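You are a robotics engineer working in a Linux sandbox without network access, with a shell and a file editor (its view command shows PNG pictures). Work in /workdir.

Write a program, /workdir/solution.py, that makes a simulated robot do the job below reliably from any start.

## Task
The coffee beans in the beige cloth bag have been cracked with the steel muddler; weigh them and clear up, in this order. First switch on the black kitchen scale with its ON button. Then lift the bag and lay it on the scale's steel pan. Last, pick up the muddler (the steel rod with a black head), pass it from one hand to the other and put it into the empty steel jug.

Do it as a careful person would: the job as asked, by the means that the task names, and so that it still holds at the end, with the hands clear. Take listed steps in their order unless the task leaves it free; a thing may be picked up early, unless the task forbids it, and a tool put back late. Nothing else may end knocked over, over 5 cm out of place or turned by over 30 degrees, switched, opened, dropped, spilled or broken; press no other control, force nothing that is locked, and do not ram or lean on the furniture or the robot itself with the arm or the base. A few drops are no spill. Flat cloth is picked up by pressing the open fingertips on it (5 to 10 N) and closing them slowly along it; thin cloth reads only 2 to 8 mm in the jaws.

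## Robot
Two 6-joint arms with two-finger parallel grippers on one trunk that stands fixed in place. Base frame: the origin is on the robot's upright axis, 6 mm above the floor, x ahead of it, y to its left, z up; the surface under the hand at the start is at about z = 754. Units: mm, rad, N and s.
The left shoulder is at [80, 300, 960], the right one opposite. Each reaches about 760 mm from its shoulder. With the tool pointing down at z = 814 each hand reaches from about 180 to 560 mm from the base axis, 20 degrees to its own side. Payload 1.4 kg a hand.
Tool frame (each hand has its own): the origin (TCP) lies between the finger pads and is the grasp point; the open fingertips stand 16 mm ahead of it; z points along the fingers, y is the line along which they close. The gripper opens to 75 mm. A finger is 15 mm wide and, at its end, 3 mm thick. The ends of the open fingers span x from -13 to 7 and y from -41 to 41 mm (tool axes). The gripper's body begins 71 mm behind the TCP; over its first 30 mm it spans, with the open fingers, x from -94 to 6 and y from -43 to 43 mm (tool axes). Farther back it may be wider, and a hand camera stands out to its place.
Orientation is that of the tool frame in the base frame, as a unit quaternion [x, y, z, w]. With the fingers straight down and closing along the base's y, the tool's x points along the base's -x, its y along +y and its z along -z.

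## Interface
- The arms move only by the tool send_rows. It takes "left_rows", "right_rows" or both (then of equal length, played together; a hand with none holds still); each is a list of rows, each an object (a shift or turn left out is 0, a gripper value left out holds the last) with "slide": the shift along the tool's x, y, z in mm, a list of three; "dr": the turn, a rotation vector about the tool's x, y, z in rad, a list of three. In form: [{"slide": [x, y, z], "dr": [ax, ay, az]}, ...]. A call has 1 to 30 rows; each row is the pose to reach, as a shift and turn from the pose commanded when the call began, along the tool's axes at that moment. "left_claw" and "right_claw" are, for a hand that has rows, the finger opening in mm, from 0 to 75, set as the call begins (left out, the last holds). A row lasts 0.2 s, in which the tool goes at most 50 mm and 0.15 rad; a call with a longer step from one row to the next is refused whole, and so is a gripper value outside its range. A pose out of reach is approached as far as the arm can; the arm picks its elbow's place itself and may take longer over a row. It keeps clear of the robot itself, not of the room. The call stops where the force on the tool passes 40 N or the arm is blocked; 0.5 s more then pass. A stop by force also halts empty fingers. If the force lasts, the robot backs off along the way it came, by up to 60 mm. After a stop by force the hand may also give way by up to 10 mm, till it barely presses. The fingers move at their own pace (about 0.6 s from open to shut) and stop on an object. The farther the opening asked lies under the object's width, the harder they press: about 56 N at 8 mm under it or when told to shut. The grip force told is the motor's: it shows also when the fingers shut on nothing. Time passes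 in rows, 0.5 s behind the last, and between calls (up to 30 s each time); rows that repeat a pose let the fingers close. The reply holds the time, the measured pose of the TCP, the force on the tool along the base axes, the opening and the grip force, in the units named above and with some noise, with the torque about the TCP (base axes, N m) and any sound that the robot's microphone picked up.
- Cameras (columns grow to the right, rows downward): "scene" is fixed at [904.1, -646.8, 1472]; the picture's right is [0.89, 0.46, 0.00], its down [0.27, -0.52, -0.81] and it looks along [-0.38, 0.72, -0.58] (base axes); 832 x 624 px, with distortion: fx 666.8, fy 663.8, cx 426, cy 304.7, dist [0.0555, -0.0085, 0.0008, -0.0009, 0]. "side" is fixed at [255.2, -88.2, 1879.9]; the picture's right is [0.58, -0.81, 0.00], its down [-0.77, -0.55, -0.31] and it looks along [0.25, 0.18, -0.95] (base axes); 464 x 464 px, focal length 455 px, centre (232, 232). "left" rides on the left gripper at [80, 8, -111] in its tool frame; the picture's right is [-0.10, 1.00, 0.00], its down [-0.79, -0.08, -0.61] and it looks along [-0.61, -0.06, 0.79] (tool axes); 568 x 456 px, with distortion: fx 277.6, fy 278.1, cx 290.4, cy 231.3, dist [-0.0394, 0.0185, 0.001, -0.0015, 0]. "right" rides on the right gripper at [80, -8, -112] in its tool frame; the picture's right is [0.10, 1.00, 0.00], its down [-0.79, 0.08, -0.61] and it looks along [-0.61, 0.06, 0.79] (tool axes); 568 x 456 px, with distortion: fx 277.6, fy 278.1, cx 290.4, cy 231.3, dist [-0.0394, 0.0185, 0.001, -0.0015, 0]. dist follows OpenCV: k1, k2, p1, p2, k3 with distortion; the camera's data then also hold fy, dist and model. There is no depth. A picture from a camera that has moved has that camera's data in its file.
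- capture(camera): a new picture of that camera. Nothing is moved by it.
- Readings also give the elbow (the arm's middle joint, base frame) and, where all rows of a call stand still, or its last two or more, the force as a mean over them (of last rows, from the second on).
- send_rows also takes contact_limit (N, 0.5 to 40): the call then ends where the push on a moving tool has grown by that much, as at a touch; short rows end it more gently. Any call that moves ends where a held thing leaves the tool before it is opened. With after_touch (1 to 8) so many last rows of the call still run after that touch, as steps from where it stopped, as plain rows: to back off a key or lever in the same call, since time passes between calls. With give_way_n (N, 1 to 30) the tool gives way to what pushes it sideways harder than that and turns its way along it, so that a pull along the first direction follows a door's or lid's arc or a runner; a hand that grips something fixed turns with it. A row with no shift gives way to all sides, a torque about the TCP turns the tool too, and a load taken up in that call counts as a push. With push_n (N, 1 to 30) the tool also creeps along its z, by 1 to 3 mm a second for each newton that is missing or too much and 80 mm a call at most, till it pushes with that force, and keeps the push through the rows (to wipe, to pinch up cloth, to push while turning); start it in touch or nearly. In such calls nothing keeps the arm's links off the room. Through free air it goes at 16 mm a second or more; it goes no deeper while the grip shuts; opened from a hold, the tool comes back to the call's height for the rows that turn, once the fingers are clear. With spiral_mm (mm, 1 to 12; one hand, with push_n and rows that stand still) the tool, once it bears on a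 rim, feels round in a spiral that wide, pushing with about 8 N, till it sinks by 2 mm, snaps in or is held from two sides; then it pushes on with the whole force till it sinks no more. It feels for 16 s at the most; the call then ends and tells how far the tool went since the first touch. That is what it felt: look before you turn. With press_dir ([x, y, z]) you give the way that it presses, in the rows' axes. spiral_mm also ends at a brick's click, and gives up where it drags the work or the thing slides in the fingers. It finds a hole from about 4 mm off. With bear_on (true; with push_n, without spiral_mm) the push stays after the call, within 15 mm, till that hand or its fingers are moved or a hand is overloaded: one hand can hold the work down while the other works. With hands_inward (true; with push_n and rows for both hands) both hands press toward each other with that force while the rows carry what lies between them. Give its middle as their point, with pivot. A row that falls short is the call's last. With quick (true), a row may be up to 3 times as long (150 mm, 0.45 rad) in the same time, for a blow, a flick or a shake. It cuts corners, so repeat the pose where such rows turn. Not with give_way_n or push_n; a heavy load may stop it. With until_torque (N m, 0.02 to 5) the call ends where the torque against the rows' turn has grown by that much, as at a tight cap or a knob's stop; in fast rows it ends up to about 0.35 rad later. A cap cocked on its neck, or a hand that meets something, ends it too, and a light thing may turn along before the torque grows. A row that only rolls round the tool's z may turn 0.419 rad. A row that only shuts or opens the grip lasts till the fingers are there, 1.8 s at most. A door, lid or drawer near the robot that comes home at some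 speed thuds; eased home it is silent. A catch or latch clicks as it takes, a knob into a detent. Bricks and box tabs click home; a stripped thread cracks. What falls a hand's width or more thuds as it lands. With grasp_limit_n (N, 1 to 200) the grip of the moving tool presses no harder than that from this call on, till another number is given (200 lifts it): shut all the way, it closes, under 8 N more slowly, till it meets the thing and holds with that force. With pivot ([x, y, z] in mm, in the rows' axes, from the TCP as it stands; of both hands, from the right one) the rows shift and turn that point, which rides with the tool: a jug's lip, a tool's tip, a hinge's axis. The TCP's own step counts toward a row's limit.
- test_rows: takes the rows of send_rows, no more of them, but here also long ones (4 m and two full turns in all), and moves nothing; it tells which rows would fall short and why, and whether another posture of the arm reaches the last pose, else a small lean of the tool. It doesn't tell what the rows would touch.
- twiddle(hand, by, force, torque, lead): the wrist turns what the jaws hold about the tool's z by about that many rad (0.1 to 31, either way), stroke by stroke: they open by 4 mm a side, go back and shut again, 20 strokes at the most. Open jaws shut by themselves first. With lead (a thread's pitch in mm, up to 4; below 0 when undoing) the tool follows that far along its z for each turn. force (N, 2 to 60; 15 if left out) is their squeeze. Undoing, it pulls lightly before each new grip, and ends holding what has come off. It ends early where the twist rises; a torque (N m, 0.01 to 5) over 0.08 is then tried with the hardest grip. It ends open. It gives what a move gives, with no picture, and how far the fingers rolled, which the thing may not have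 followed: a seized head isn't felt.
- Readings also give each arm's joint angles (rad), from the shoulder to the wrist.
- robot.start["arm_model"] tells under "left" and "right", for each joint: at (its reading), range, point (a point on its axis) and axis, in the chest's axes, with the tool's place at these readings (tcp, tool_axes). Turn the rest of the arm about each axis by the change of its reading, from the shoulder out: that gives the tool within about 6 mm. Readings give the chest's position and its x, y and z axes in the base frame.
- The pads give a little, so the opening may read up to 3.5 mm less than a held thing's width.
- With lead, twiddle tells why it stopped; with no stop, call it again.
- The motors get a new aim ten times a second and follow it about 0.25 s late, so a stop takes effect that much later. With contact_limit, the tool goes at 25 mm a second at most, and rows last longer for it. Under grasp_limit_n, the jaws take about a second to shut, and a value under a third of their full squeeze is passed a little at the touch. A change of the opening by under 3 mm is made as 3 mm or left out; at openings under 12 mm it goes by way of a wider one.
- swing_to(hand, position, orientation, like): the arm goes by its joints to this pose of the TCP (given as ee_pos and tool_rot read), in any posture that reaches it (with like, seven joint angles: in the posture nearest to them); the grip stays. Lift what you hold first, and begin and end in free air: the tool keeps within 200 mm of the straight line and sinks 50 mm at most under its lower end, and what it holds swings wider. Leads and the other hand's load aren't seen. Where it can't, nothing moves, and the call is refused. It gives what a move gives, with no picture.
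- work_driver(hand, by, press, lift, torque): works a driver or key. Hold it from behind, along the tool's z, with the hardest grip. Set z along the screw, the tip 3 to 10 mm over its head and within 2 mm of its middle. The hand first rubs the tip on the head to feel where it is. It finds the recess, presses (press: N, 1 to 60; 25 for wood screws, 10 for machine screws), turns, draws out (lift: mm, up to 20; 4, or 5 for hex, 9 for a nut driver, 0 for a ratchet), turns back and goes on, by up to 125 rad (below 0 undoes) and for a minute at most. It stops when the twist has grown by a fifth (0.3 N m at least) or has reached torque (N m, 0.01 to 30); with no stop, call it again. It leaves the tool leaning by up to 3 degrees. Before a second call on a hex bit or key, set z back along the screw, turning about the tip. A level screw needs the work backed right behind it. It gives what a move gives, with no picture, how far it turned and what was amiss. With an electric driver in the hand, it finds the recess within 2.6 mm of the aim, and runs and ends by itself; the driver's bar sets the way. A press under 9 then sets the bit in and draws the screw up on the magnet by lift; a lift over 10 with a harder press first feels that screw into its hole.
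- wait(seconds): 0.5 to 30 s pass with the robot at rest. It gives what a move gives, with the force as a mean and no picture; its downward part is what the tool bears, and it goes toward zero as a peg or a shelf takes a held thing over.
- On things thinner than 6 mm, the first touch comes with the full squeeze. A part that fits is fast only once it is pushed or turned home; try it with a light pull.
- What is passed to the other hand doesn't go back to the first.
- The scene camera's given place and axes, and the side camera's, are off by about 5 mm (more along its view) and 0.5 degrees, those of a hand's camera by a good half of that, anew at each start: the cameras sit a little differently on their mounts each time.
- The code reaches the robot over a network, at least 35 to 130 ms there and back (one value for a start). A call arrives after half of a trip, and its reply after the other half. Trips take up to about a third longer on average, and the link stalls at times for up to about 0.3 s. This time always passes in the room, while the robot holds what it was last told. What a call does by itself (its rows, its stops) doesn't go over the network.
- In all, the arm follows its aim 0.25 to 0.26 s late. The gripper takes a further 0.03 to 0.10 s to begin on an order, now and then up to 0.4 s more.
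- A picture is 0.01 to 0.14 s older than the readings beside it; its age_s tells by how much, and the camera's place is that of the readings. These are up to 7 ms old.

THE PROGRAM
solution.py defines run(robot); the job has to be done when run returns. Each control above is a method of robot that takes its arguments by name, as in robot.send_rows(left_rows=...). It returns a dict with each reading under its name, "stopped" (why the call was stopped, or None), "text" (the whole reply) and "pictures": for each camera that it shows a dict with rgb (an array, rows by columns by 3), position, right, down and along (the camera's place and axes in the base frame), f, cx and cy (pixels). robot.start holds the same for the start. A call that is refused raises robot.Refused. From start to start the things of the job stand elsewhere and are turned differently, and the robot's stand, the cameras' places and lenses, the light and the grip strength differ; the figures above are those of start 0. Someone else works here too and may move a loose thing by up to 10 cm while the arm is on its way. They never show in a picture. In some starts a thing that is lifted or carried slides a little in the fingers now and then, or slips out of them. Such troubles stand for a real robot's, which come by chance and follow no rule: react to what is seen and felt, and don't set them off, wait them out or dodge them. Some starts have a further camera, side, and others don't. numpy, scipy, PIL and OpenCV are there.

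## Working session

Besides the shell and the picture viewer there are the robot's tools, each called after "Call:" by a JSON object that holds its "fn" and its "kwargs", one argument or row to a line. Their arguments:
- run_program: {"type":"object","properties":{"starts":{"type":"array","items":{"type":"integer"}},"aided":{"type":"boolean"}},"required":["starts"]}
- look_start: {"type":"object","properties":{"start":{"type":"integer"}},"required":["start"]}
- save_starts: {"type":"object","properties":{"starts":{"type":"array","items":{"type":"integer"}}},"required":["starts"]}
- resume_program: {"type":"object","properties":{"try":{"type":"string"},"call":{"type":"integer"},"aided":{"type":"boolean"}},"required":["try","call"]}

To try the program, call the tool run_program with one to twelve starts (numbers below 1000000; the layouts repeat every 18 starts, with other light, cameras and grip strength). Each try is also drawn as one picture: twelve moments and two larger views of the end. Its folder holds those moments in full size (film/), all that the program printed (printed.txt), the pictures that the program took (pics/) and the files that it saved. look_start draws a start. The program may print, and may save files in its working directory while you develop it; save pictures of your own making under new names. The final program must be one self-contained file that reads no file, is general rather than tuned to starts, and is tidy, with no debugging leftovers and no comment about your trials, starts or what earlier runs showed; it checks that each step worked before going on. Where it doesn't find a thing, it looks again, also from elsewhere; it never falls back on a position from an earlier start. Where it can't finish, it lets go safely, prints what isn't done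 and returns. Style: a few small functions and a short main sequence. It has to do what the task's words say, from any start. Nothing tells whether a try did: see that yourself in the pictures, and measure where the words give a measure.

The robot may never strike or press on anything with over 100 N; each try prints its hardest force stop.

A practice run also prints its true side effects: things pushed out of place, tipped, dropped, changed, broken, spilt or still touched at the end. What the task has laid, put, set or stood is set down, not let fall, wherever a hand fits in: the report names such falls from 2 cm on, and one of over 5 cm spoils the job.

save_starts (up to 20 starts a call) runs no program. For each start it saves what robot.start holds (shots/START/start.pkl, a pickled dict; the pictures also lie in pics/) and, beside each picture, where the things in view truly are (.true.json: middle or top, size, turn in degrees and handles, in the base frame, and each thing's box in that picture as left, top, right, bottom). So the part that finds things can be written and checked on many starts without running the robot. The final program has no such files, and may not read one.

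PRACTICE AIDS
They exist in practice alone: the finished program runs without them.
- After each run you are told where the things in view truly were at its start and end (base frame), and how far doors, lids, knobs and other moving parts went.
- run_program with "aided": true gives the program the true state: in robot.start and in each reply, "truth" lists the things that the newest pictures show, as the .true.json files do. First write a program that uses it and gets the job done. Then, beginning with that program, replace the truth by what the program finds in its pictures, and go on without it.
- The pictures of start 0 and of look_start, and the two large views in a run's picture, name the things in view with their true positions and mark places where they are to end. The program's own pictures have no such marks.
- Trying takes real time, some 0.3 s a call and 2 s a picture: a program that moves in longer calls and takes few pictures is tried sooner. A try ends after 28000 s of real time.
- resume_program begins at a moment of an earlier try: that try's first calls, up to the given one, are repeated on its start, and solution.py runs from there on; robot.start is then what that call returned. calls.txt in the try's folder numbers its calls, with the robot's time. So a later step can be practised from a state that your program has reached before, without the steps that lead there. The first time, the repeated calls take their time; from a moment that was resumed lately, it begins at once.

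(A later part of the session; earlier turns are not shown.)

Call:
{"fn": "run_program", "kwargs": {
  "starts": [324,325,326,327,328,329,330,331,332,333,334,335]
}}

```text
start 324: the program ran to its end; ended at 363 s after 203 calls; force stops 0; side effects: none; picture: runs/038_start324/film.png
truly, at the start (base frame, mm): power button middle [351.0, 51.0, 771.0], slid to -0.0 (shut 0.0, open 1.0); cloth bag middle [816.0, 273.0, 785.0]; scale pan top [460.0, 6.0, 778.0], turned -88.0 degrees; steel muddler middle [563.0, -230.0, 767.0], turned -88.0 degrees; steel milk jug middle [484.0, 242.0, 809.0], turned -28.0 degrees; tare button middle [354.0, -45.0, 771.0], slid to -0.0 (shut 0.0, open 1.0); kitchen scale middle [430.0, 5.0, 766.0], turned -88.0 degrees; grey plastic tub middle [676.0, -499.0, 815.0], turned -88.0 degrees; drawstring middle [740.0, 339.0, 762.0]; dish rack middle [719.0, -562.0, 827.0], turned -88.0 degrees; long steel spoon middle [781.0, -482.0, 822.0], turned -88.0 degrees; blue-handled spoon middle [800.0, -444.0, 842.0], turned 92.0 degrees; steel drain tray middle [721.0, -576.0, 762.0], turned -88.0 degrees; tall glass middle [346.0, -738.0, 829.0], turned -88.0 degrees
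truly, at the end (base frame, mm): power button middle [351.0, 51.0, 771.0], slid to -0.0 (shut 0.0, open 1.0); cloth bag middle [456.0, -3.0, 794.0]; scale pan top [460.0, 6.0, 778.0], turned -88.0 degrees; steel muddler middle [444.0, 263.0, 862.0], turned -87.0 degrees; steel milk jug middle [484.0, 242.0, 809.0], turned -28.0 degrees; tall glass middle [346.0, -738.0, 829.0], turned -88.0 degrees; tare button middle [354.0, -45.0, 771.0], slid to -0.0 (shut 0.0, open 1.0); drawstring middle [394.0, 49.0, 785.0]
truly, parts that move: power button slides from 0 (shut) to 1 (open) mm: -0 at the start, -0 to 1.2 on the way, -0 at the end; tare button slides from 0 (shut) to 1 (open) mm: -0 at the start, -0 to -0 on the way, -0 at the end; wire clasp turns from 0 (shut) to 100 (open) degrees: -0 at the start, -0 to -0 on the way, -0 at the end; swing stopper turns from 0 (shut) to 110 (open) degrees: 0 at the start, 0 to 0 on the way, 0 at the end; whisk turns from 0 (shut) to 360 (open) degrees: 0.1 at the start, 0.1 to 0.1 on the way, 0.1 at the end
Done.

start 325: the program ran to its end; ended at 353 s after 196 calls; force stops 0; side effects: none; picture: runs/038_start325/film.png
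truly, at the start (base frame, mm): power button middle [274.0, -172.0, 767.0], slid to -0.0 (shut 0.0, open 1.0); cloth bag middle [740.0, 47.0, 781.0]; scale pan top [383.0, -217.0, 775.0], turned -88.0 degrees; steel muddler middle [484.0, -454.0, 763.0], turned -88.0 degrees; steel milk jug middle [360.0, 173.0, 806.0], turned -161.0 degrees; kitchen scale middle [353.0, -218.0, 763.0], turned -88.0 degrees; tare button middle [276.0, -268.0, 767.0], slid to -0.0 (shut 0.0, open 1.0); milk frother middle [694.0, 358.0, 773.0], turned -66.0 degrees; frother button middle [709.0, 360.0, 786.0], slid to -0.0 (shut 0.0, open 1.0); drawstring middle [665.0, 113.0, 758.0]; clear plastic cup middle [756.0, -278.0, 800.0], turned -68.0 degrees; phone middle [726.0, 443.0, 788.0], turned -38.0 degrees; brown pot lid middle [697.0, 590.0, 817.0], turned -48.0 degrees; small brown pot middle [700.0, 600.0, 790.0], turned -88.0 degrees; sealed cup sleeve middle [777.0, 507.0, 933.0], turned -88.0 degrees; steel saucer middle [700.0, 586.0, 764.0], turned -88.0 degrees
truly, at the end (base frame, mm): power button middle [274.0, -172.0, 767.0], slid to -0.0 (shut 0.0, open 1.0); cloth bag middle [383.0, -228.0, 792.0]; scale pan top [383.0, -217.0, 775.0], turned -88.0 degrees; steel muddler middle [358.0, 186.0, 859.0], turned -91.0 degrees; steel milk jug middle [360.0, 173.0, 806.0], turned -161.0 degrees; tare button middle [276.0, -268.0, 767.0], slid to -0.0 (shut 0.0, open 1.0); kitchen scale middle [353.0, -218.0, 763.0], turned -88.0 degrees; drawstring middle [312.0, -163.0, 778.0]
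truly, parts that move: power button slides from 0 (shut) to 1 (open) mm: -0 at the start, -0 to 1.2 on the way, -0 at the end; tare button slides from 0 (shut) to 1 (open) mm: -0 at the start, -0 to -0 on the way, -0 at the end; frother button slides from 0 (shut) to 1 (open) mm: -0 at the start, -0 to -0 on the way, -0 at the end; swing stopper turns from 0 (shut) to 110 (open) degrees: 0 at the start, 0 to 0 on the way, 0 at the end; wire clasp turns from 0 (shut) to 100 (open) degrees: -0 at the start, -0 to -0 on the way, -0 at the end
Done.

start 326: the program ran to its end; ended at 345 s after 188 calls; force stops 0; side effects: none; picture: runs/038_start326/film.png
truly, at the start (base frame, mm): power button middle [227.0, -178.0, 770.0], slid to -0.0 (shut 0.0, open 1.0); cloth bag middle [695.0, -394.0, 784.0]; scale pan top [263.0, -291.0, 777.0], turned -138.0 degrees; steel muddler middle [147.0, -521.0, 766.0], turned -138.0 degrees; steel milk jug middle [474.0, -133.0, 808.0], turned 8.0 degrees; kitchen scale middle [243.0, -268.0, 765.0], turned -138.0 degrees; tare button middle [156.0, -242.0, 770.0], slid to -0.0 (shut 0.0, open 1.0); drawstring middle [697.0, -294.0, 761.0]; clear plastic cup middle [456.0, -615.0, 803.0], turned -118.0 degrees; round wooden board middle [669.0, -443.0, 766.0], turned -138.0 degrees; filter plate middle [439.0, -735.0, 875.0], turned -138.0 degrees; coffee drip filter middle [439.0, -735.0, 919.0], turned -138.0 degrees; measuring jug middle [431.0, -717.0, 812.0], turned 112.0 degrees; filter lid middle [439.0, -735.0, 975.0], turned -138.0 degrees
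truly, at the end (base frame, mm): power button middle [227.0, -178.0, 770.0], slid to -0.0 (shut 0.0, open 1.0); cloth bag middle [269.0, -307.0, 793.0]; scale pan top [263.0, -291.0, 777.0], turned -138.0 degrees; steel muddler middle [447.0, -118.0, 861.0], turned -122.0 degrees; steel milk jug middle [474.0, -133.0, 808.0], turned 8.0 degrees; kitchen scale middle [243.0, -268.0, 765.0], turned -138.0 degrees; drawstring middle [244.0, -214.0, 782.0]; tare button middle [156.0, -242.0, 770.0], slid to -0.0 (shut 0.0, open 1.0); clear plastic cup middle [456.0, -615.0, 803.0], turned -118.0 degrees; filter lid middle [439.0, -735.0, 975.0], turned -138.0 degrees; coffee drip filter middle [439.0, -735.0, 919.0], turned -138.0 degrees; filter plate middle [439.0, -735.0, 875.0], turned -138.0 degrees; measuring jug middle [431.0, -717.0, 812.0], turned 112.0 degrees
truly, parts that move: power button slides from 0 (shut) to 1 (open) mm: -0 at the start, -0 to 1.2 on the way, -0 at the end; tare button slides from 0 (shut) to 1 (open) mm: -0 at the start, -0 to -0 on the way, -0 at the end; kettle lid turns from 0 (shut) to 82 (open) degrees: -0 at the start, -0 to -0 on the way, -0 at the end; wire clasp turns from 0 (shut) to 100 (open) degrees: -0 at the start, -0 to -0 on the way, -0 at the end; swing stopper turns from 0 (shut) to 110 (open) degrees: 0 at the start, 0 to 0 on the way, 0 at the end; frother button slides from 0 (shut) to 1 (open) mm: -0 at the start, -0 to -0 on the way, -0 at the end; whisk turns from 0 (shut) to 360 (open) degrees: 0.1 at the start, 0.1 to 0.1 on the way, 0.1 at the end
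Done.

start 327: the program ran to its end; ended at 332 s after 198 calls; force stops 0; side effects: none; picture: runs/038_start327/film.png
truly, at the start (base frame, mm): power button middle [281.0, 32.0, 777.0], slid to -0.0 (shut 0.0, open 1.0); cloth bag middle [741.0, 264.0, 791.0]; scale pan top [391.0, -10.0, 785.0], turned -87.0 degrees; steel muddler middle [499.0, -245.0, 773.0], turned -87.0 degrees; steel milk jug middle [393.0, 161.0, 816.0], turned 139.0 degrees; tare button middle [286.0, -64.0, 777.0], slid to -0.0 (shut 0.0, open 1.0); drawstring middle [663.0, 328.0, 768.0]; kitchen scale middle [361.0, -12.0, 773.0], turned -87.0 degrees; grey plastic tub middle [617.0, -511.0, 821.0], turned -87.0 degrees; long steel spoon middle [722.0, -491.0, 829.0], turned -87.0 degrees; blue-handled spoon middle [740.0, -453.0, 848.0], turned 93.0 degrees; dish rack middle [662.0, -573.0, 833.0], turned -87.0 degrees; milk frother middle [685.0, 573.0, 783.0], turned -64.0 degrees; round wooden board middle [762.0, 213.0, 773.0], turned -87.0 degrees; steel drain tray middle [664.0, -587.0, 769.0], turned -87.0 degrees; green plastic spoon middle [769.0, -448.0, 837.0], turned 93.0 degrees
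truly, at the end (base frame, mm): power button middle [281.0, 32.0, 777.0], slid to -0.0 (shut 0.0, open 1.0); cloth bag middle [394.0, -29.0, 803.0]; scale pan top [391.0, -10.0, 785.0], turned -87.0 degrees; steel muddler middle [387.0, 156.0, 870.0], turned -108.0 degrees; steel milk jug middle [393.0, 161.0, 816.0], turned 139.0 degrees; tall glass middle [292.0, -757.0, 836.0], turned -87.0 degrees; tare button middle [286.0, -64.0, 777.0], slid to -0.0 (shut 0.0, open 1.0); grey plastic tub middle [617.0, -511.0, 821.0], turned -87.0 degrees; drawstring middle [336.0, 5.0, 792.0]
truly, parts that move: power button slides from 0 (shut) to 1 (open) mm: -0 at the start, -0 to 1.2 on the way, -0 at the end; tare button slides from 0 (shut) to 1 (open) mm: -0 at the start, -0 to -0 on the way, -0 at the end; wire clasp turns from 0 (shut) to 100 (open) degrees: -0 at the start, -0 to -0 on the way, -0 at the end; frother button slides from 0 (shut) to 1 (open) mm: -0 at the start, -0 to -0 on the way, -0 at the end; swing stopper turns from 0 (shut) to 110 (open) degrees: 0 at the start, 0 to 0 on the way, 0 at the end; whisk turns from 0 (shut) to 360 (open) degrees: 0.1 at the start, 0.1 to 0.1 on the way, 0.1 at the end
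Done.

start 328: the program ran to its end; ended at 338 s after 191 calls; force stops 0; side effects: none; picture: runs/038_start328/film.png
truly, at the start (base frame, mm): power button middle [320.0, 23.0, 779.0], slid to -0.0 (shut 0.0, open 1.0); cloth bag middle [812.0, 178.0, 793.0]; scale pan top [423.0, -36.0, 786.0], turned -96.0 degrees; steel muddler middle [491.0, -285.0, 775.0], turned -96.0 degrees; steel milk jug middle [363.0, 161.0, 817.0], turned -87.0 degrees; tare button middle [310.0, -72.0, 779.0], slid to -0.0 (shut 0.0, open 1.0); kitchen scale middle [393.0, -33.0, 774.0], turned -96.0 degrees; grey plastic tub middle [564.0, -567.0, 823.0], turned -96.0 degrees; drawstring middle [746.0, 253.0, 770.0]; long steel spoon middle [671.0, -565.0, 830.0], turned -96.0 degrees; blue-handled spoon middle [695.0, -530.0, 850.0], turned 84.0 degrees; dish rack middle [598.0, -636.0, 835.0], turned -96.0 degrees; green plastic spoon middle [724.0, -530.0, 839.0], turned 84.0 degrees; steel drain tray middle [598.0, -650.0, 770.0], turned -96.0 degrees; clear plastic cup middle [784.0, -147.0, 812.0], turned -76.0 degrees
truly, at the end (base frame, mm): power button middle [320.0, 23.0, 779.0], slid to -0.0 (shut 0.0, open 1.0); cloth bag middle [423.0, -60.0, 803.0]; scale pan top [423.0, -36.0, 786.0], turned -96.0 degrees; steel muddler middle [343.0, 187.0, 872.0], turned -96.0 degrees; steel milk jug middle [363.0, 161.0, 817.0], turned -87.0 degrees; tall glass middle [204.0, -757.0, 837.0], turned -96.0 degrees; tare button middle [310.0, -72.0, 779.0], slid to -0.0 (shut 0.0, open 1.0); grey plastic tub middle [564.0, -567.0, 823.0], turned -96.0 degrees
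truly, parts that move: power button slides from 0 (shut) to 1 (open) mm: -0 at the start, -0 to 1.2 on the way, -0 at the end; tare button slides from 0 (shut) to 1 (open) mm: -0 at the start, -0 to -0 on the way, -0 at the end; wire clasp turns from 0 (shut) to 100 (open) degrees: -0 at the start, -0 to -0 on the way, -0 at the end; swing stopper turns from 0 (shut) to 110 (open) degrees: 0 at the start, 0 to 0 on the way, 0 at the end
Done.

start 329: the program ran to its end; ended at 339 s after 184 calls; force stops 0; side effects: none; picture: runs/038_start329/film.png
truly, at the start (base frame, mm): power button middle [306.0, 13.0, 772.0], slid to -0.0 (shut 0.0, open 1.0); cloth bag middle [795.0, 176.0, 786.0]; scale pan top [409.0, -44.0, 780.0], turned -95.0 degrees; steel muddler middle [482.0, -292.0, 768.0], turned -95.0 degrees; steel milk jug middle [421.0, 146.0, 811.0], turned 65.0 degrees; tare button middle [297.0, -82.0, 772.0], slid to -0.0 (shut 0.0, open 1.0); kitchen scale middle [380.0, -42.0, 768.0], turned -95.0 degrees; grey plastic tub middle [560.0, -572.0, 816.0], turned -95.0 degrees; drawstring middle [728.0, 251.0, 763.0]; long steel spoon middle [666.0, -569.0, 824.0], turned -95.0 degrees; blue-handled spoon middle [690.0, -534.0, 843.0], turned 85.0 degrees; dish rack middle [595.0, -641.0, 828.0], turned -95.0 degrees; clear plastic cup middle [772.0, -149.0, 805.0], turned -75.0 degrees; green plastic spoon middle [719.0, -533.0, 832.0], turned 85.0 degrees; steel drain tray middle [596.0, -655.0, 764.0], turned -95.0 degrees; milk frother middle [786.0, 490.0, 778.0], turned -73.0 degrees
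truly, at the end (base frame, mm): power button middle [306.0, 13.0, 772.0], slid to -0.0 (shut 0.0, open 1.0); cloth bag middle [406.0, -56.0, 797.0]; scale pan top [409.0, -44.0, 780.0], turned -95.0 degrees; steel muddler middle [393.0, 133.0, 864.0], turned -104.0 degrees; steel milk jug middle [421.0, 146.0, 811.0], turned 65.0 degrees; tare button middle [297.0, -82.0, 772.0], slid to -0.0 (shut 0.0, open 1.0); tall glass middle [203.0, -768.0, 831.0], turned -95.0 degrees; grey plastic tub middle [560.0, -572.0, 816.0], turned -95.0 degrees; drawstring middle [352.0, 24.0, 783.0]
truly, parts that move: power button slides from 0 (shut) to 1 (open) mm: -0 at the start, -0 to 1.2 on the way, -0 at the end; tare button slides from 0 (shut) to 1 (open) mm: -0 at the start, -0 to -0 on the way, -0 at the end; wire clasp turns from 0 (shut) to 100 (open) degrees: -0 at the start, -0 to -0 on the way, -0 at the end; swing stopper turns from 0 (shut) to 110 (open) degrees: 0 at the start, 0 to 0 on the way, 0 at the end; frother button slides from 0 (shut) to 1 (open) mm: -0 at the start, -0 to -0 on the way, -0 at the end
Done.

start 330: the program ran to its end; ended at 341 s after 189 calls; force stops 0; side effects: none; picture: runs/038_start330/film.png
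truly, at the start (base frame, mm): power button middle [279.0, -149.0, 782.0], slid to -0.0 (shut 0.0, open 1.0); cloth bag middle [734.0, -390.0, 796.0]; scale pan top [308.0, -263.0, 789.0], turned -142.0 degrees; steel muddler middle [180.0, -487.0, 778.0], turned -142.0 degrees; steel milk jug middle [426.0, -89.0, 820.0], turned 98.0 degrees; kitchen scale middle [290.0, -239.0, 777.0], turned -142.0 degrees; tare button middle [204.0, -208.0, 782.0], slid to -0.0 (shut 0.0, open 1.0); clear plastic cup middle [484.0, -598.0, 815.0], turned -122.0 degrees; round wooden board middle [705.0, -437.0, 778.0], turned -142.0 degrees; drawstring middle [742.0, -290.0, 773.0]; filter plate middle [459.0, -717.0, 887.0], turned -142.0 degrees; measuring jug middle [453.0, -698.0, 824.0], turned 108.0 degrees; coffee drip filter middle [459.0, -717.0, 931.0], turned -142.0 degrees; filter lid middle [459.0, -717.0, 987.0], turned -142.0 degrees
truly, at the end (base frame, mm): power button middle [279.0, -149.0, 782.0], slid to -0.0 (shut 0.0, open 1.0); cloth bag middle [305.0, -265.0, 804.0]; scale pan top [308.0, -263.0, 789.0], turned -142.0 degrees; steel muddler middle [414.0, -93.0, 875.0], turned -129.0 degrees; steel milk jug middle [426.0, -89.0, 820.0], turned 98.0 degrees; kitchen scale middle [290.0, -239.0, 777.0], turned -142.0 degrees; tare button middle [204.0, -208.0, 782.0], slid to -0.0 (shut 0.0, open 1.0); drawstring middle [398.0, -239.0, 780.0]; clear plastic cup middle [484.0, -598.0, 815.0], turned -122.0 degrees; filter lid middle [459.0, -717.0, 987.0], turned -142.0 degrees; coffee drip filter middle [459.0, -717.0, 931.0], turned -142.0 degrees; filter plate middle [459.0, -717.0, 887.0], turned -142.0 degrees; measuring jug middle [453.0,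 -698.0, 824.0], turned 108.0 degrees; blue-handled spoon middle [148.0, -804.0, 853.0], turned 38.0 degrees; grey plastic tub middle [31.0, -736.0, 826.0], turned -142.0 degrees
truly, parts that move: power button slides from 0 (shut) to 1 (open) mm: -0 at the start, -0 to 1.2 on the way, -0 at the end; tare button slides from 0 (shut) to 1 (open) mm: -0 at the start, -0 to -0 on the way, -0 at the end; wire clasp turns from 0 (shut) to 100 (open) degrees: -0 at the start, -0 to -0 on the way, -0 at the end; swing stopper turns from 0 (shut) to 110 (open) degrees: 0 at the start, 0 to 0 on the way, 0 at the end; whisk turns from 0 (shut) to 360 (open) degrees: 0.1 at the start, 0.1 to 0.1 on the way, 0.1 at the end
Done.

start 331: the program ran to its end; ended at 342 s after 193 calls; force stops 0; side effects: none; picture: runs/038_start331/film.png
truly, at the start (base frame, mm): power button middle [335.0, 29.0, 771.0], slid to -0.0 (shut 0.0, open 1.0); cloth bag middle [820.0, 204.0, 785.0]; scale pan top [440.0, -26.0, 778.0], turned -94.0 degrees; steel muddler middle [518.0, -272.0, 767.0], turned -94.0 degrees; steel milk jug middle [372.0, 179.0, 809.0], turned -20.0 degrees; tare button middle [329.0, -67.0, 771.0], slid to -0.0 (shut 0.0, open 1.0); kitchen scale middle [410.0, -24.0, 766.0], turned -94.0 degrees; grey plastic tub middle [603.0, -550.0, 815.0], turned -94.0 degrees; drawstring middle [751.0, 277.0, 762.0]; long steel spoon middle [709.0, -544.0, 822.0], turned -94.0 degrees; blue-handled spoon middle [732.0, -508.0, 842.0], turned 86.0 degrees; dish rack middle [640.0, -618.0, 827.0], turned -94.0 degrees; steel drain tray middle [641.0, -632.0, 762.0], turned -94.0 degrees; green plastic spoon middle [761.0, -507.0, 831.0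], turned 86.0 degrees
truly, at the end (base frame, mm): power button middle [335.0, 29.0, 771.0], slid to -0.0 (shut 0.0, open 1.0); cloth bag middle [434.0, -52.0, 795.0]; scale pan top [440.0, -26.0, 778.0], turned -94.0 degrees; steel muddler middle [332.0, 194.0, 859.0], turned -92.0 degrees; steel milk jug middle [372.0, 179.0, 809.0], turned -20.0 degrees; tall glass middle [251.0, -755.0, 829.0], turned -94.0 degrees; tare button middle [329.0, -67.0, 771.0], slid to -0.0 (shut 0.0, open 1.0); grey plastic tub middle [603.0, -550.0, 815.0], turned -94.0 degrees
truly, parts that move: power button slides from 0 (shut) to 1 (open) mm: -0 at the start, -0 to 1.2 on the way, -0 at the end; tare button slides from 0 (shut) to 1 (open) mm: -0 at the start, -0 to -0 on the way, -0 at the end; wire clasp turns from 0 (shut) to 100 (open) degrees: -0 at the start, -0 to -0 on the way, -0 at the end; swing stopper turns from 0 (shut) to 110 (open) degrees: 0 at the start, 0 to 0 on the way, 0 at the end; frother button slides from 0 (shut) to 1 (open) mm: -0 at the start, -0 to -0 on the way, -0 at the end; whisk turns from 0 (shut) to 360 (open) degrees: 0.1 at the start, 0.1 to 0.1 on the way, 0.1 at the end
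Done.

start 332: the program ran to its end; ended at 375 s after 220 calls; force stops 0; side effects: none; picture: runs/038_start332/film.png
truly, at the start (base frame, mm): power button middle [188.0, 334.0, 782.0], slid to -0.0 (shut 0.0, open 1.0); cloth bag middle [408.0, 799.0, 795.0]; scale pan top [301.0, 368.0, 789.0], turned -49.0 degrees; steel muddler middle [530.0, 250.0, 777.0], turned -49.0 degrees; steel milk jug middle [78.0, 577.0, 820.0], turned -143.0 degrees; kitchen scale middle [278.0, 349.0, 777.0], turned -49.0 degrees; tare button middle [251.0, 261.0, 782.0], slid to -0.0 (shut 0.0, open 1.0); tall glass middle [681.0, -282.0, 840.0], turned -49.0 degrees; clear plastic cup middle [627.0, 559.0, 814.0], turned -29.0 degrees; filter plate middle [747.0, 540.0, 887.0], turned -49.0 degrees; measuring jug middle [729.0, 533.0, 824.0], turned -159.0 degrees; coffee drip filter middle [747.0, 540.0, 930.0], turned -49.0 degrees; filter lid middle [747.0, 540.0, 987.0], turned -49.0 degrees; grey plastic tub middle [786.0, 112.0, 826.0], turned -49.0 degrees
truly, at the end (base frame, mm): power button middle [188.0, 334.0, 782.0], slid to -0.0 (shut 0.0, open 1.0); cloth bag middle [303.0, 351.0, 807.0]; scale pan top [301.0, 368.0, 789.0], turned -49.0 degrees; steel muddler middle [95.0, 566.0, 874.0], turned -7.0 degrees; steel milk jug middle [78.0, 576.0, 820.0], turned -143.0 degrees; kitchen scale middle [278.0, 349.0, 777.0], turned -49.0 degrees; tare button middle [251.0, 261.0, 782.0], slid to -0.0 (shut 0.0, open 1.0)
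truly, parts that move: power button slides from 0 (shut) to 1 (open) mm: -0 at the start, -0 to 0.5 on the way, -0 at the end; tare button slides from 0 (shut) to 1 (open) mm: -0 at the start, -0 to -0 on the way, -0 at the end; wire clasp turns from 0 (shut) to 100 (open) degrees: -0 at the start, -0 to -0 on the way, -0 at the end; swing stopper turns from 0 (shut) to 110 (open) degrees: 0 at the start, 0 to 0 on the way, 0 at the end; frother button slides from 0 (shut) to 1 (open) mm: -0 at the start, -0 to -0 on the way, -0 at the end; whisk turns from 0 (shut) to 360 (open) degrees: 0.1 at the start, 0.1 to 0.1 on the way, 0.1 at the end
Done.

start 333: the program ran to its end; ended at 336 s after 196 calls; force stops 0; side effects: none; picture: runs/038_start333/film.png
truly, at the start (base frame, mm): power button middle [273.0, -173.0, 773.0], slid to -0.0 (shut 0.0, open 1.0); cloth bag middle [742.0, -386.0, 787.0]; scale pan top [309.0, -286.0, 781.0], turned -138.0 degrees; steel muddler middle [194.0, -517.0, 769.0], turned -138.0 degrees; steel milk jug middle [431.0, -194.0, 812.0], turned -55.0 degrees; kitchen scale middle [289.0, -263.0, 769.0], turned -138.0 degrees; tare button middle [202.0, -237.0, 773.0], slid to -0.0 (shut 0.0, open 1.0); clear plastic cup middle [505.0, -609.0, 806.0], turned -118.0 degrees; drawstring middle [744.0, -286.0, 764.0]; round wooden board middle [716.0, -435.0, 769.0], turned -138.0 degrees; filter plate middle [488.0, -729.0, 879.0], turned -138.0 degrees; coffee drip filter middle [488.0, -729.0, 922.0], turned -138.0 degrees; measuring jug middle [480.0, -711.0, 815.0], turned 112.0 degrees; filter lid middle [488.0, -729.0, 978.0], turned -138.0 degrees
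truly, at the end (base frame, mm): power button middle [273.0, -173.0, 773.0], slid to -0.0 (shut 0.0, open 1.0); cloth bag middle [332.0, -293.0, 798.0]; scale pan top [309.0, -286.0, 781.0], turned -138.0 degrees; steel muddler middle [406.0, -157.0, 863.0], turned -133.0 degrees; steel milk jug middle [431.0, -194.0, 812.0], turned -56.0 degrees; kitchen scale middle [289.0, -263.0, 769.0], turned -138.0 degrees; tare button middle [202.0, -237.0, 773.0], slid to -0.0 (shut 0.0, open 1.0); clear plastic cup middle [505.0, -609.0, 806.0], turned -118.0 degrees; filter lid middle [488.0, -729.0, 978.0], turned -138.0 degrees; coffee drip filter middle [488.0, -729.0, 922.0], turned -138.0 degrees; filter plate middle [488.0, -729.0, 879.0], turned -138.0 degrees; measuring jug middle [480.0, -711.0, 815.0], turned 112.0 degrees
truly, parts that move: power button slides from 0 (shut) to 1 (open) mm: -0 at the start, -0 to 1.2 on the way, -0 at the end; tare button slides from 0 (shut) to 1 (open) mm: -0 at the start, -0 to -0 on the way, -0 at the end; wire clasp turns from 0 (shut) to 100 (open) degrees: -0 at the start, -0 to -0 on the way, -0 at the end; swing stopper turns from 0 (shut) to 110 (open) degrees: 0 at the start, 0 to 0 on the way, 0 at the end; frother button slides from 0 (shut) to 1 (open) mm: -0 at the start, -0 to -0 on the way, -0 at the end
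Done.

start 334: the program ran to its end; ended at 367 s after 208 calls; force stops 0; side effects: none; picture: runs/038_start334/film.png
truly, at the start (base frame, mm): power button middle [301.0, 114.0, 777.0], slid to -0.0 (shut 0.0, open 1.0); cloth bag middle [780.0, 304.0, 791.0]; scale pan top [407.0, 62.0, 784.0], turned -92.0 degrees; steel muddler middle [494.0, -181.0, 773.0], turned -92.0 degrees; steel milk jug middle [486.0, 213.0, 815.0], turned 6.0 degrees; grey plastic tub middle [587.0, -456.0, 821.0], turned -92.0 degrees; kitchen scale middle [377.0, 64.0, 772.0], turned -92.0 degrees; tare button middle [297.0, 18.0, 777.0], slid to -0.0 (shut 0.0, open 1.0); dish rack middle [625.0, -523.0, 833.0], turned -92.0 degrees; long steel spoon middle [693.0, -447.0, 828.0], turned -92.0 degrees; blue-handled spoon middle [714.0, -411.0, 848.0], turned 88.0 degrees; drawstring middle [709.0, 375.0, 768.0]; steel drain tray middle [627.0, -537.0, 768.0], turned -92.0 degrees; green plastic spoon middle [743.0, -408.0, 837.0], turned 88.0 degrees; tall glass middle [241.0, -672.0, 835.0], turned -92.0 degrees; long steel spoon middle [669.0, -600.0, 771.0], turned -127.0 degrees
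truly, at the end (base frame, mm): power button middle [301.0, 114.0, 777.0], slid to -0.0 (shut 0.0, open 1.0); cloth bag middle [403.0, 41.0, 802.0]; scale pan top [407.0, 62.0, 784.0], turned -92.0 degrees; steel muddler middle [441.0, 208.0, 870.0], turned -95.0 degrees; steel milk jug middle [486.0, 213.0, 815.0], turned 6.0 degrees; tall glass middle [241.0, -672.0, 835.0], turned -92.0 degrees; drawstring middle [333.0, 97.0, 787.0]; grey plastic tub middle [587.0, -456.0, 821.0], turned -92.0 degrees; kitchen scale middle [377.0, 64.0, 772.0], turned -92.0 degrees; dish rack middle [625.0, -523.0, 833.0], turned -92.0 degrees; tare button middle [297.0, 18.0, 777.0], slid to -0.0 (shut 0.0, open 1.0)
truly, parts that move: power button slides from 0 (shut) to 1 (open) mm: -0 at the start, -0 to 1.2 on the way, -0 at the end; tare button slides from 0 (shut) to 1 (open) mm: -0 at the start, -0 to -0 on the way, -0 at the end; wire clasp turns from 0 (shut) to 100 (open) degrees: -0 at the start, -0 to -0 on the way, -0 at the end; swing stopper turns from 0 (shut) to 110 (open) degrees: 0 at the start, 0 to 0 on the way, 0 at the end; whisk turns from 0 (shut) to 360 (open) degrees: 0.1 at the start, 0.1 to 0.1 on the way, 0.1 at the end
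put_away: the muddler has turned in the fingers
Done.

start 335: the program ran to its end; ended at 342 s after 184 calls; force stops 0; side effects: none; picture: runs/038_start335/film.png
truly, at the start (base frame, mm): power button middle [274.0, -147.0, 771.0], slid to -0.0 (shut 0.0, open 1.0); cloth bag middle [770.0, -285.0, 785.0]; scale pan top [327.0, -253.0, 778.0], turned -129.0 degrees; steel muddler middle [249.0, -499.0, 767.0], turned -129.0 degrees; steel milk jug middle [554.0, 35.0, 809.0], turned 12.0 degrees; kitchen scale middle [304.0, -234.0, 766.0], turned -129.0 degrees; tare button middle [213.0, -222.0, 771.0], slid to -0.0 (shut 0.0, open 1.0); clear plastic cup middle [570.0, -542.0, 804.0], turned -109.0 degrees; round wooden board middle [752.0, -338.0, 767.0], turned -129.0 degrees; drawstring middle [756.0, -186.0, 762.0]; filter plate middle [572.0, -663.0, 876.0], turned -129.0 degrees; coffee drip filter middle [572.0, -663.0, 920.0], turned -129.0 degrees; measuring jug middle [562.0, -647.0, 813.0], turned 121.0 degrees; filter lid middle [572.0, -663.0, 976.0], turned -129.0 degrees
truly, at the end (base frame, mm): power button middle [274.0, -147.0, 771.0], slid to -0.0 (shut 0.0, open 1.0); cloth bag middle [337.0, -254.0, 790.0]; scale pan top [327.0, -253.0, 778.0], turned -129.0 degrees; steel muddler middle [516.0, 39.0, 864.0], turned -117.0 degrees; steel milk jug middle [554.0, 35.0, 809.0], turned 12.0 degrees; tare button middle [213.0, -222.0, 771.0], slid to -0.0 (shut 0.0, open 1.0); kitchen scale middle [304.0, -234.0, 766.0], turned -129.0 degrees; drawstring middle [405.0, -202.0, 762.0]; clear plastic cup middle [570.0, -542.0, 804.0], turned -109.0 degrees; filter lid middle [572.0, -663.0, 976.0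], turned -129.0 degrees; grey plastic tub middle [157.0, -775.0, 815.0], turned -129.0 degrees; coffee drip filter middle [572.0, -663.0, 920.0], turned -129.0 degrees; filter plate middle [572.0, -663.0, 876.0], turned -129.0 degrees; blue-handled spoon middle [287.0, -815.0, 842.0], turned 51.0 degrees
truly, parts that move: power button slides from 0 (shut) to 1 (open) mm: -0 at the start, -0 to 1.2 on the way, -0 at the end; tare button slides from 0 (shut) to 1 (open) mm: -0 at the start, -0 to -0 on the way, -0 at the end; wire clasp turns from 0 (shut) to 100 (open) degrees: -0 at the start, -0 to -0 on the way, -0 at the end; swing stopper turns from 0 (shut) to 110 (open) degrees: 0 at the start, 0 to 0 on the way, 0 at the end; frother button slides from 0 (shut) to 1 (open) mm: -0 at the start, -0 to -0 on the way, -0 at the end
Done.
```

```bash
cd /workdir/dev; OMP_NUM_THREADS=1 python3 m5.py '038_*'
```

```text
(no output)
```

View /workdir/out/z.png

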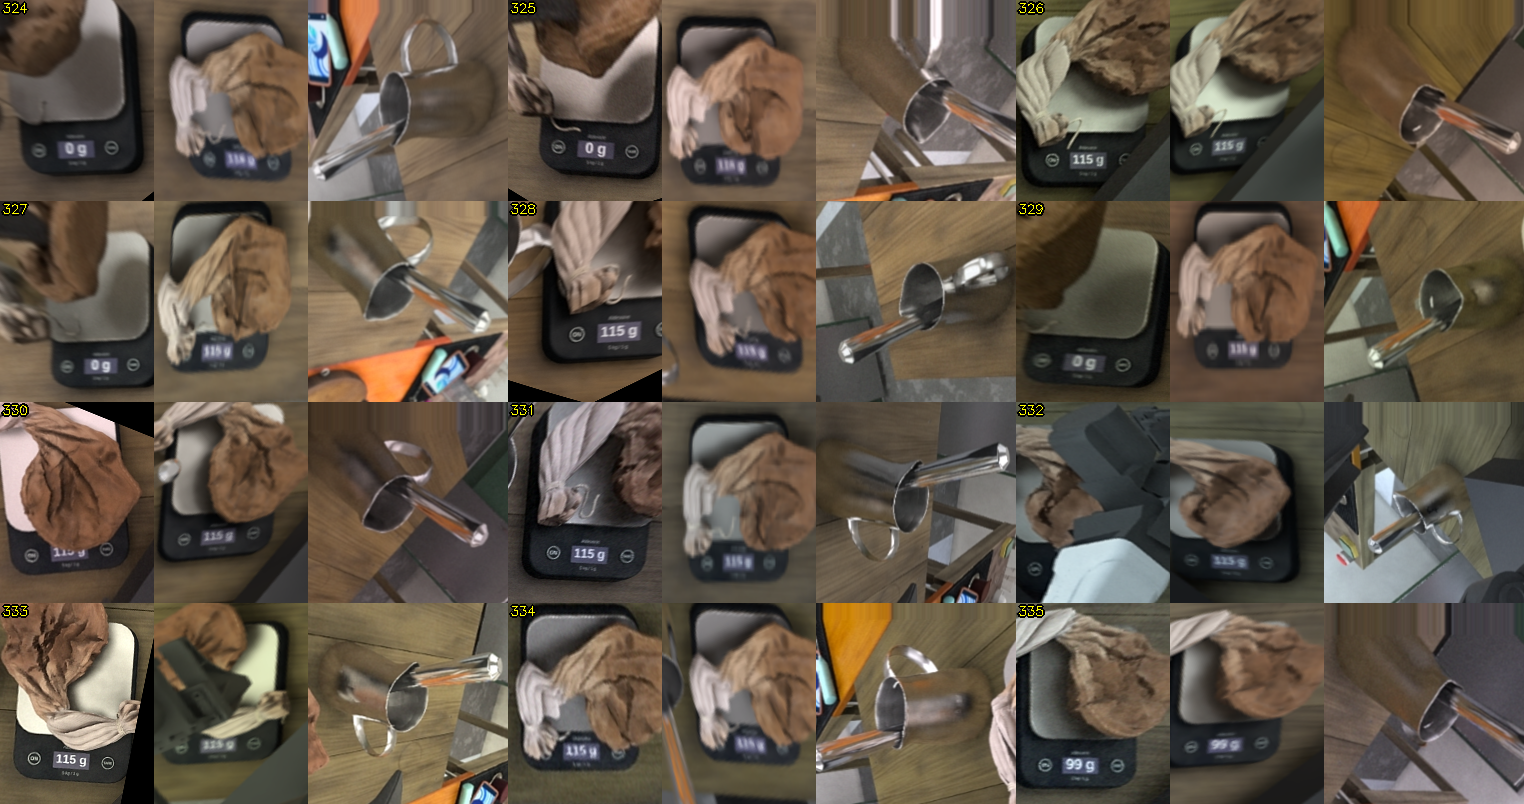

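```bash
cd /workdir; ls runs/038_start335; cat runs/038_start335/printed.txt | head; ls runs/038_start335/*.json 2>/dev/null; cat dev/m6.py; cat dev/mock.py | head -80; cat runs/037_start303/printed.txt
```

```text
calls.txt
film
film.png
pics
printed.txt
solution.py
Done.
from off import *
last={}
for r in records(sys.argv[1]):
    if r['name']=='scale' and 'bag' not in r['found'] and 'jug' in r['found'] and any(h is not None for h in r['held'].values()):
        n=next(n for n,h in r['held'].items() if h is not None); B=np.linalg.inv(standing(*r['found']['scale']))@r['tools'][n]@r['held'][n]
        last[r['run']]='plan spin %d tilt %d pouch %s'%(np.degrees(np.arctan2(B[1,0],B[0,0])),np.degrees(np.arccos(B[2,2])),where(B)[:2].round())
    if r['tag']=='measure' and r['name']=='bag' and r['run'] in last:
        B=np.linalg.inv(standing(*r['found']['scale']))@standing(*r['pose'])
        print(r['run'],'L',int(r['run'][9:])%18,last.pop(r['run']),'-> spin %d pouch %s'%(np.degrees(np.arctan2(B[1,0],B[0,0])),where(B)[:2].round()))
"""kinematic dry run of the whole program: mock.py first last [verbose] [jitter mm]"""
import off
from off import *
from multiprocessing import Pool
import copy
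cv2.setNumThreads(1)
class Mock:
    class Refused(Exception): pass
    def __init__(s,d): s.start=d; s.state={k:v for k,v in d.items() if k!='pictures'}; s.rows=0; s.gap=0
    def send_rows(s,**k):
        s.state=dict(s.state)
        for n in SIDES:
            if n+'_rows' not in k: continue
            T=frame_of(s.state[n+'_ee_pos'],Rotation.from_quat(s.state[n+'_tool_rot']).as_matrix()); P=np.eye(4)
            for r in k[n+'_rows']:
                N=nudge(np.r_[r['slide'],r['dr']]); D=np.linalg.inv(P)@N; P=N; s.rows+=1
                assert length(where(D))<=50 and Rotation.from_matrix(D[:3,:3]).magnitude()<=.15,'step'
            T=T@N; s.state[n+'_ee_pos']=where(T); s.state[n+'_tool_rot']=Rotation.from_matrix(T[:3,:3]).as_quat()
            if n+'_claw' in k: s.state[n+'_finger_gap']=max(k[n+'_claw'],s.gap)
        return dict(s.state,stopped=None,text='')
class V:
    def __init__(s,n): s.name=n
def one(s):
    d,T=shot(s%36); P=true_poses(T); m=Mock(d); out=[]; rng=np.random.default_rng(s); costs=[]
    if JIT: 
        n=rng.choice(list(P)); a=rng.uniform(0,7); P[n][:2]+=JIT*np.array([np.cos(a),np.sin(a)]); out.append(n+' %d'%np.degrees(a))
    def note(*a):
        if a[0]=='plan': costs.append(a[1])
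        if VERB or a[0] in('travel','back off short','ways'): out.append(' '.join(str(np.round(x,1)) if not isinstance(x,str) else x for x in a))
    def locate(rig,name,arm=None):
        if name=='scale': rig.errors[SLOTS['scale']]=P['scale']+[0,0,24,0]
        if name=='muddler' and len(rig.presses)<4: m.gap=22
        pose=rig.found.get(name,P[name]); arms=[arm] if arm else rig.arms.values()
        v=off.look_at(min(arms,key=lambda a:off.reach(a,pose)),off.outline(rig.sketches[name],pose)); rig.found[name]=pose.copy(); rig.explored=np.vstack([rig.explored,off.posts(name,pose)]); return v
    off.note=note; off.record=lambda *a:None; off.locate=locate; off.fit_scale=lambda *a:True; off.Rig.look=lambda r,n:V(n); off.display_lit=lambda rig,v:len(rig.presses)<4
    off.print=lambda *a:out.append('!! '+' '.join(map(str,a)))
    for k,v in PATCH.items(): setattr(off,k,v)
    t=time.time(); off.run(m)
    return '%2d %ds rows %d costs %s '%(s,time.time()-t,m.rows,np.round(costs[12:],1))+('\n' if VERB else '; ').join(out)
def sight(arm,view):
    o=arm.rig.arms[view.name]; v=where(o.tool()@o.mount)-place(arm.tool()@arm.held,[[90,0,0]])[0]; off.print('view d%d face%d el%d'%(length(v),np.degrees(np.arcsin(abs(unit(v)@arm.tool()[:3,1]))),np.degrees(np.arcsin(unit(v)[2])))); return 0
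_lp=off.laying_plans
def lp(arm,scale):
    j,c=_lp(arm,scale); i=c.argmin(); off.print('spin',(i//15*5+180)%360-180,'tilt',i%15*3,'ahead',i//2160*8,'seat',i//1080%2,'hy',round(arm.held[1,1],2)); VERB and off.print(np.round(where(scale)),round(np.degrees(np.arctan2(scale[1,0],scale[0,0]))),{(k*5+180)%360-180:float(round(x,1)) for k,x in enumerate(c.reshape(6,-1,15).min((0,2))) if x<99}); return j,c
_ws=off.watch_scale
def ws(arm):
    _ws(arm); v=where(arm.tool()@arm.mount)-arm.rig.found['scale'][:3]; off.print('ws d%d el%d gap%d'%(length(v),np.degrees(np.arcsin(unit(v)[2])),off.gaps(arm,arm.command)))
PATCH=dict(sight_rod=sight,check_in_place=lambda *a:None,cloth_hue=lambda *a:np.array([.2,.2]),beyond_fingertips=lambda a,i=0:np.array([4.4,4.2,4.]) if a.carrying else np.ones(3),stands_in_jug=lambda *a:True,laying_plans=lp,watch_scale=ws)
VERB=len(sys.argv)>3 and sys.argv[3]=='1'; JIT=float(sys.argv[4]) if len(sys.argv)>4 else 0
with Pool(2) as p:
    for l in p.imap(one,range(int(sys.argv[1]),int(sys.argv[2]))): print(l,flush=True)
weigh_bag: the bag lies off the middle of the pan
weigh_bag: the bag seems to have been moved
weigh_bag: the bag lies off the middle of the pan
weigh_bag: the bag slipped out of the right hand
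weigh_bag: the bag lies off the middle of the pan
Done.
```

```bash
cd /workdir/dev; OMP_NUM_THREADS=1 python3 m5.py '031_*' '032_*'
```

```text
(no output)
```

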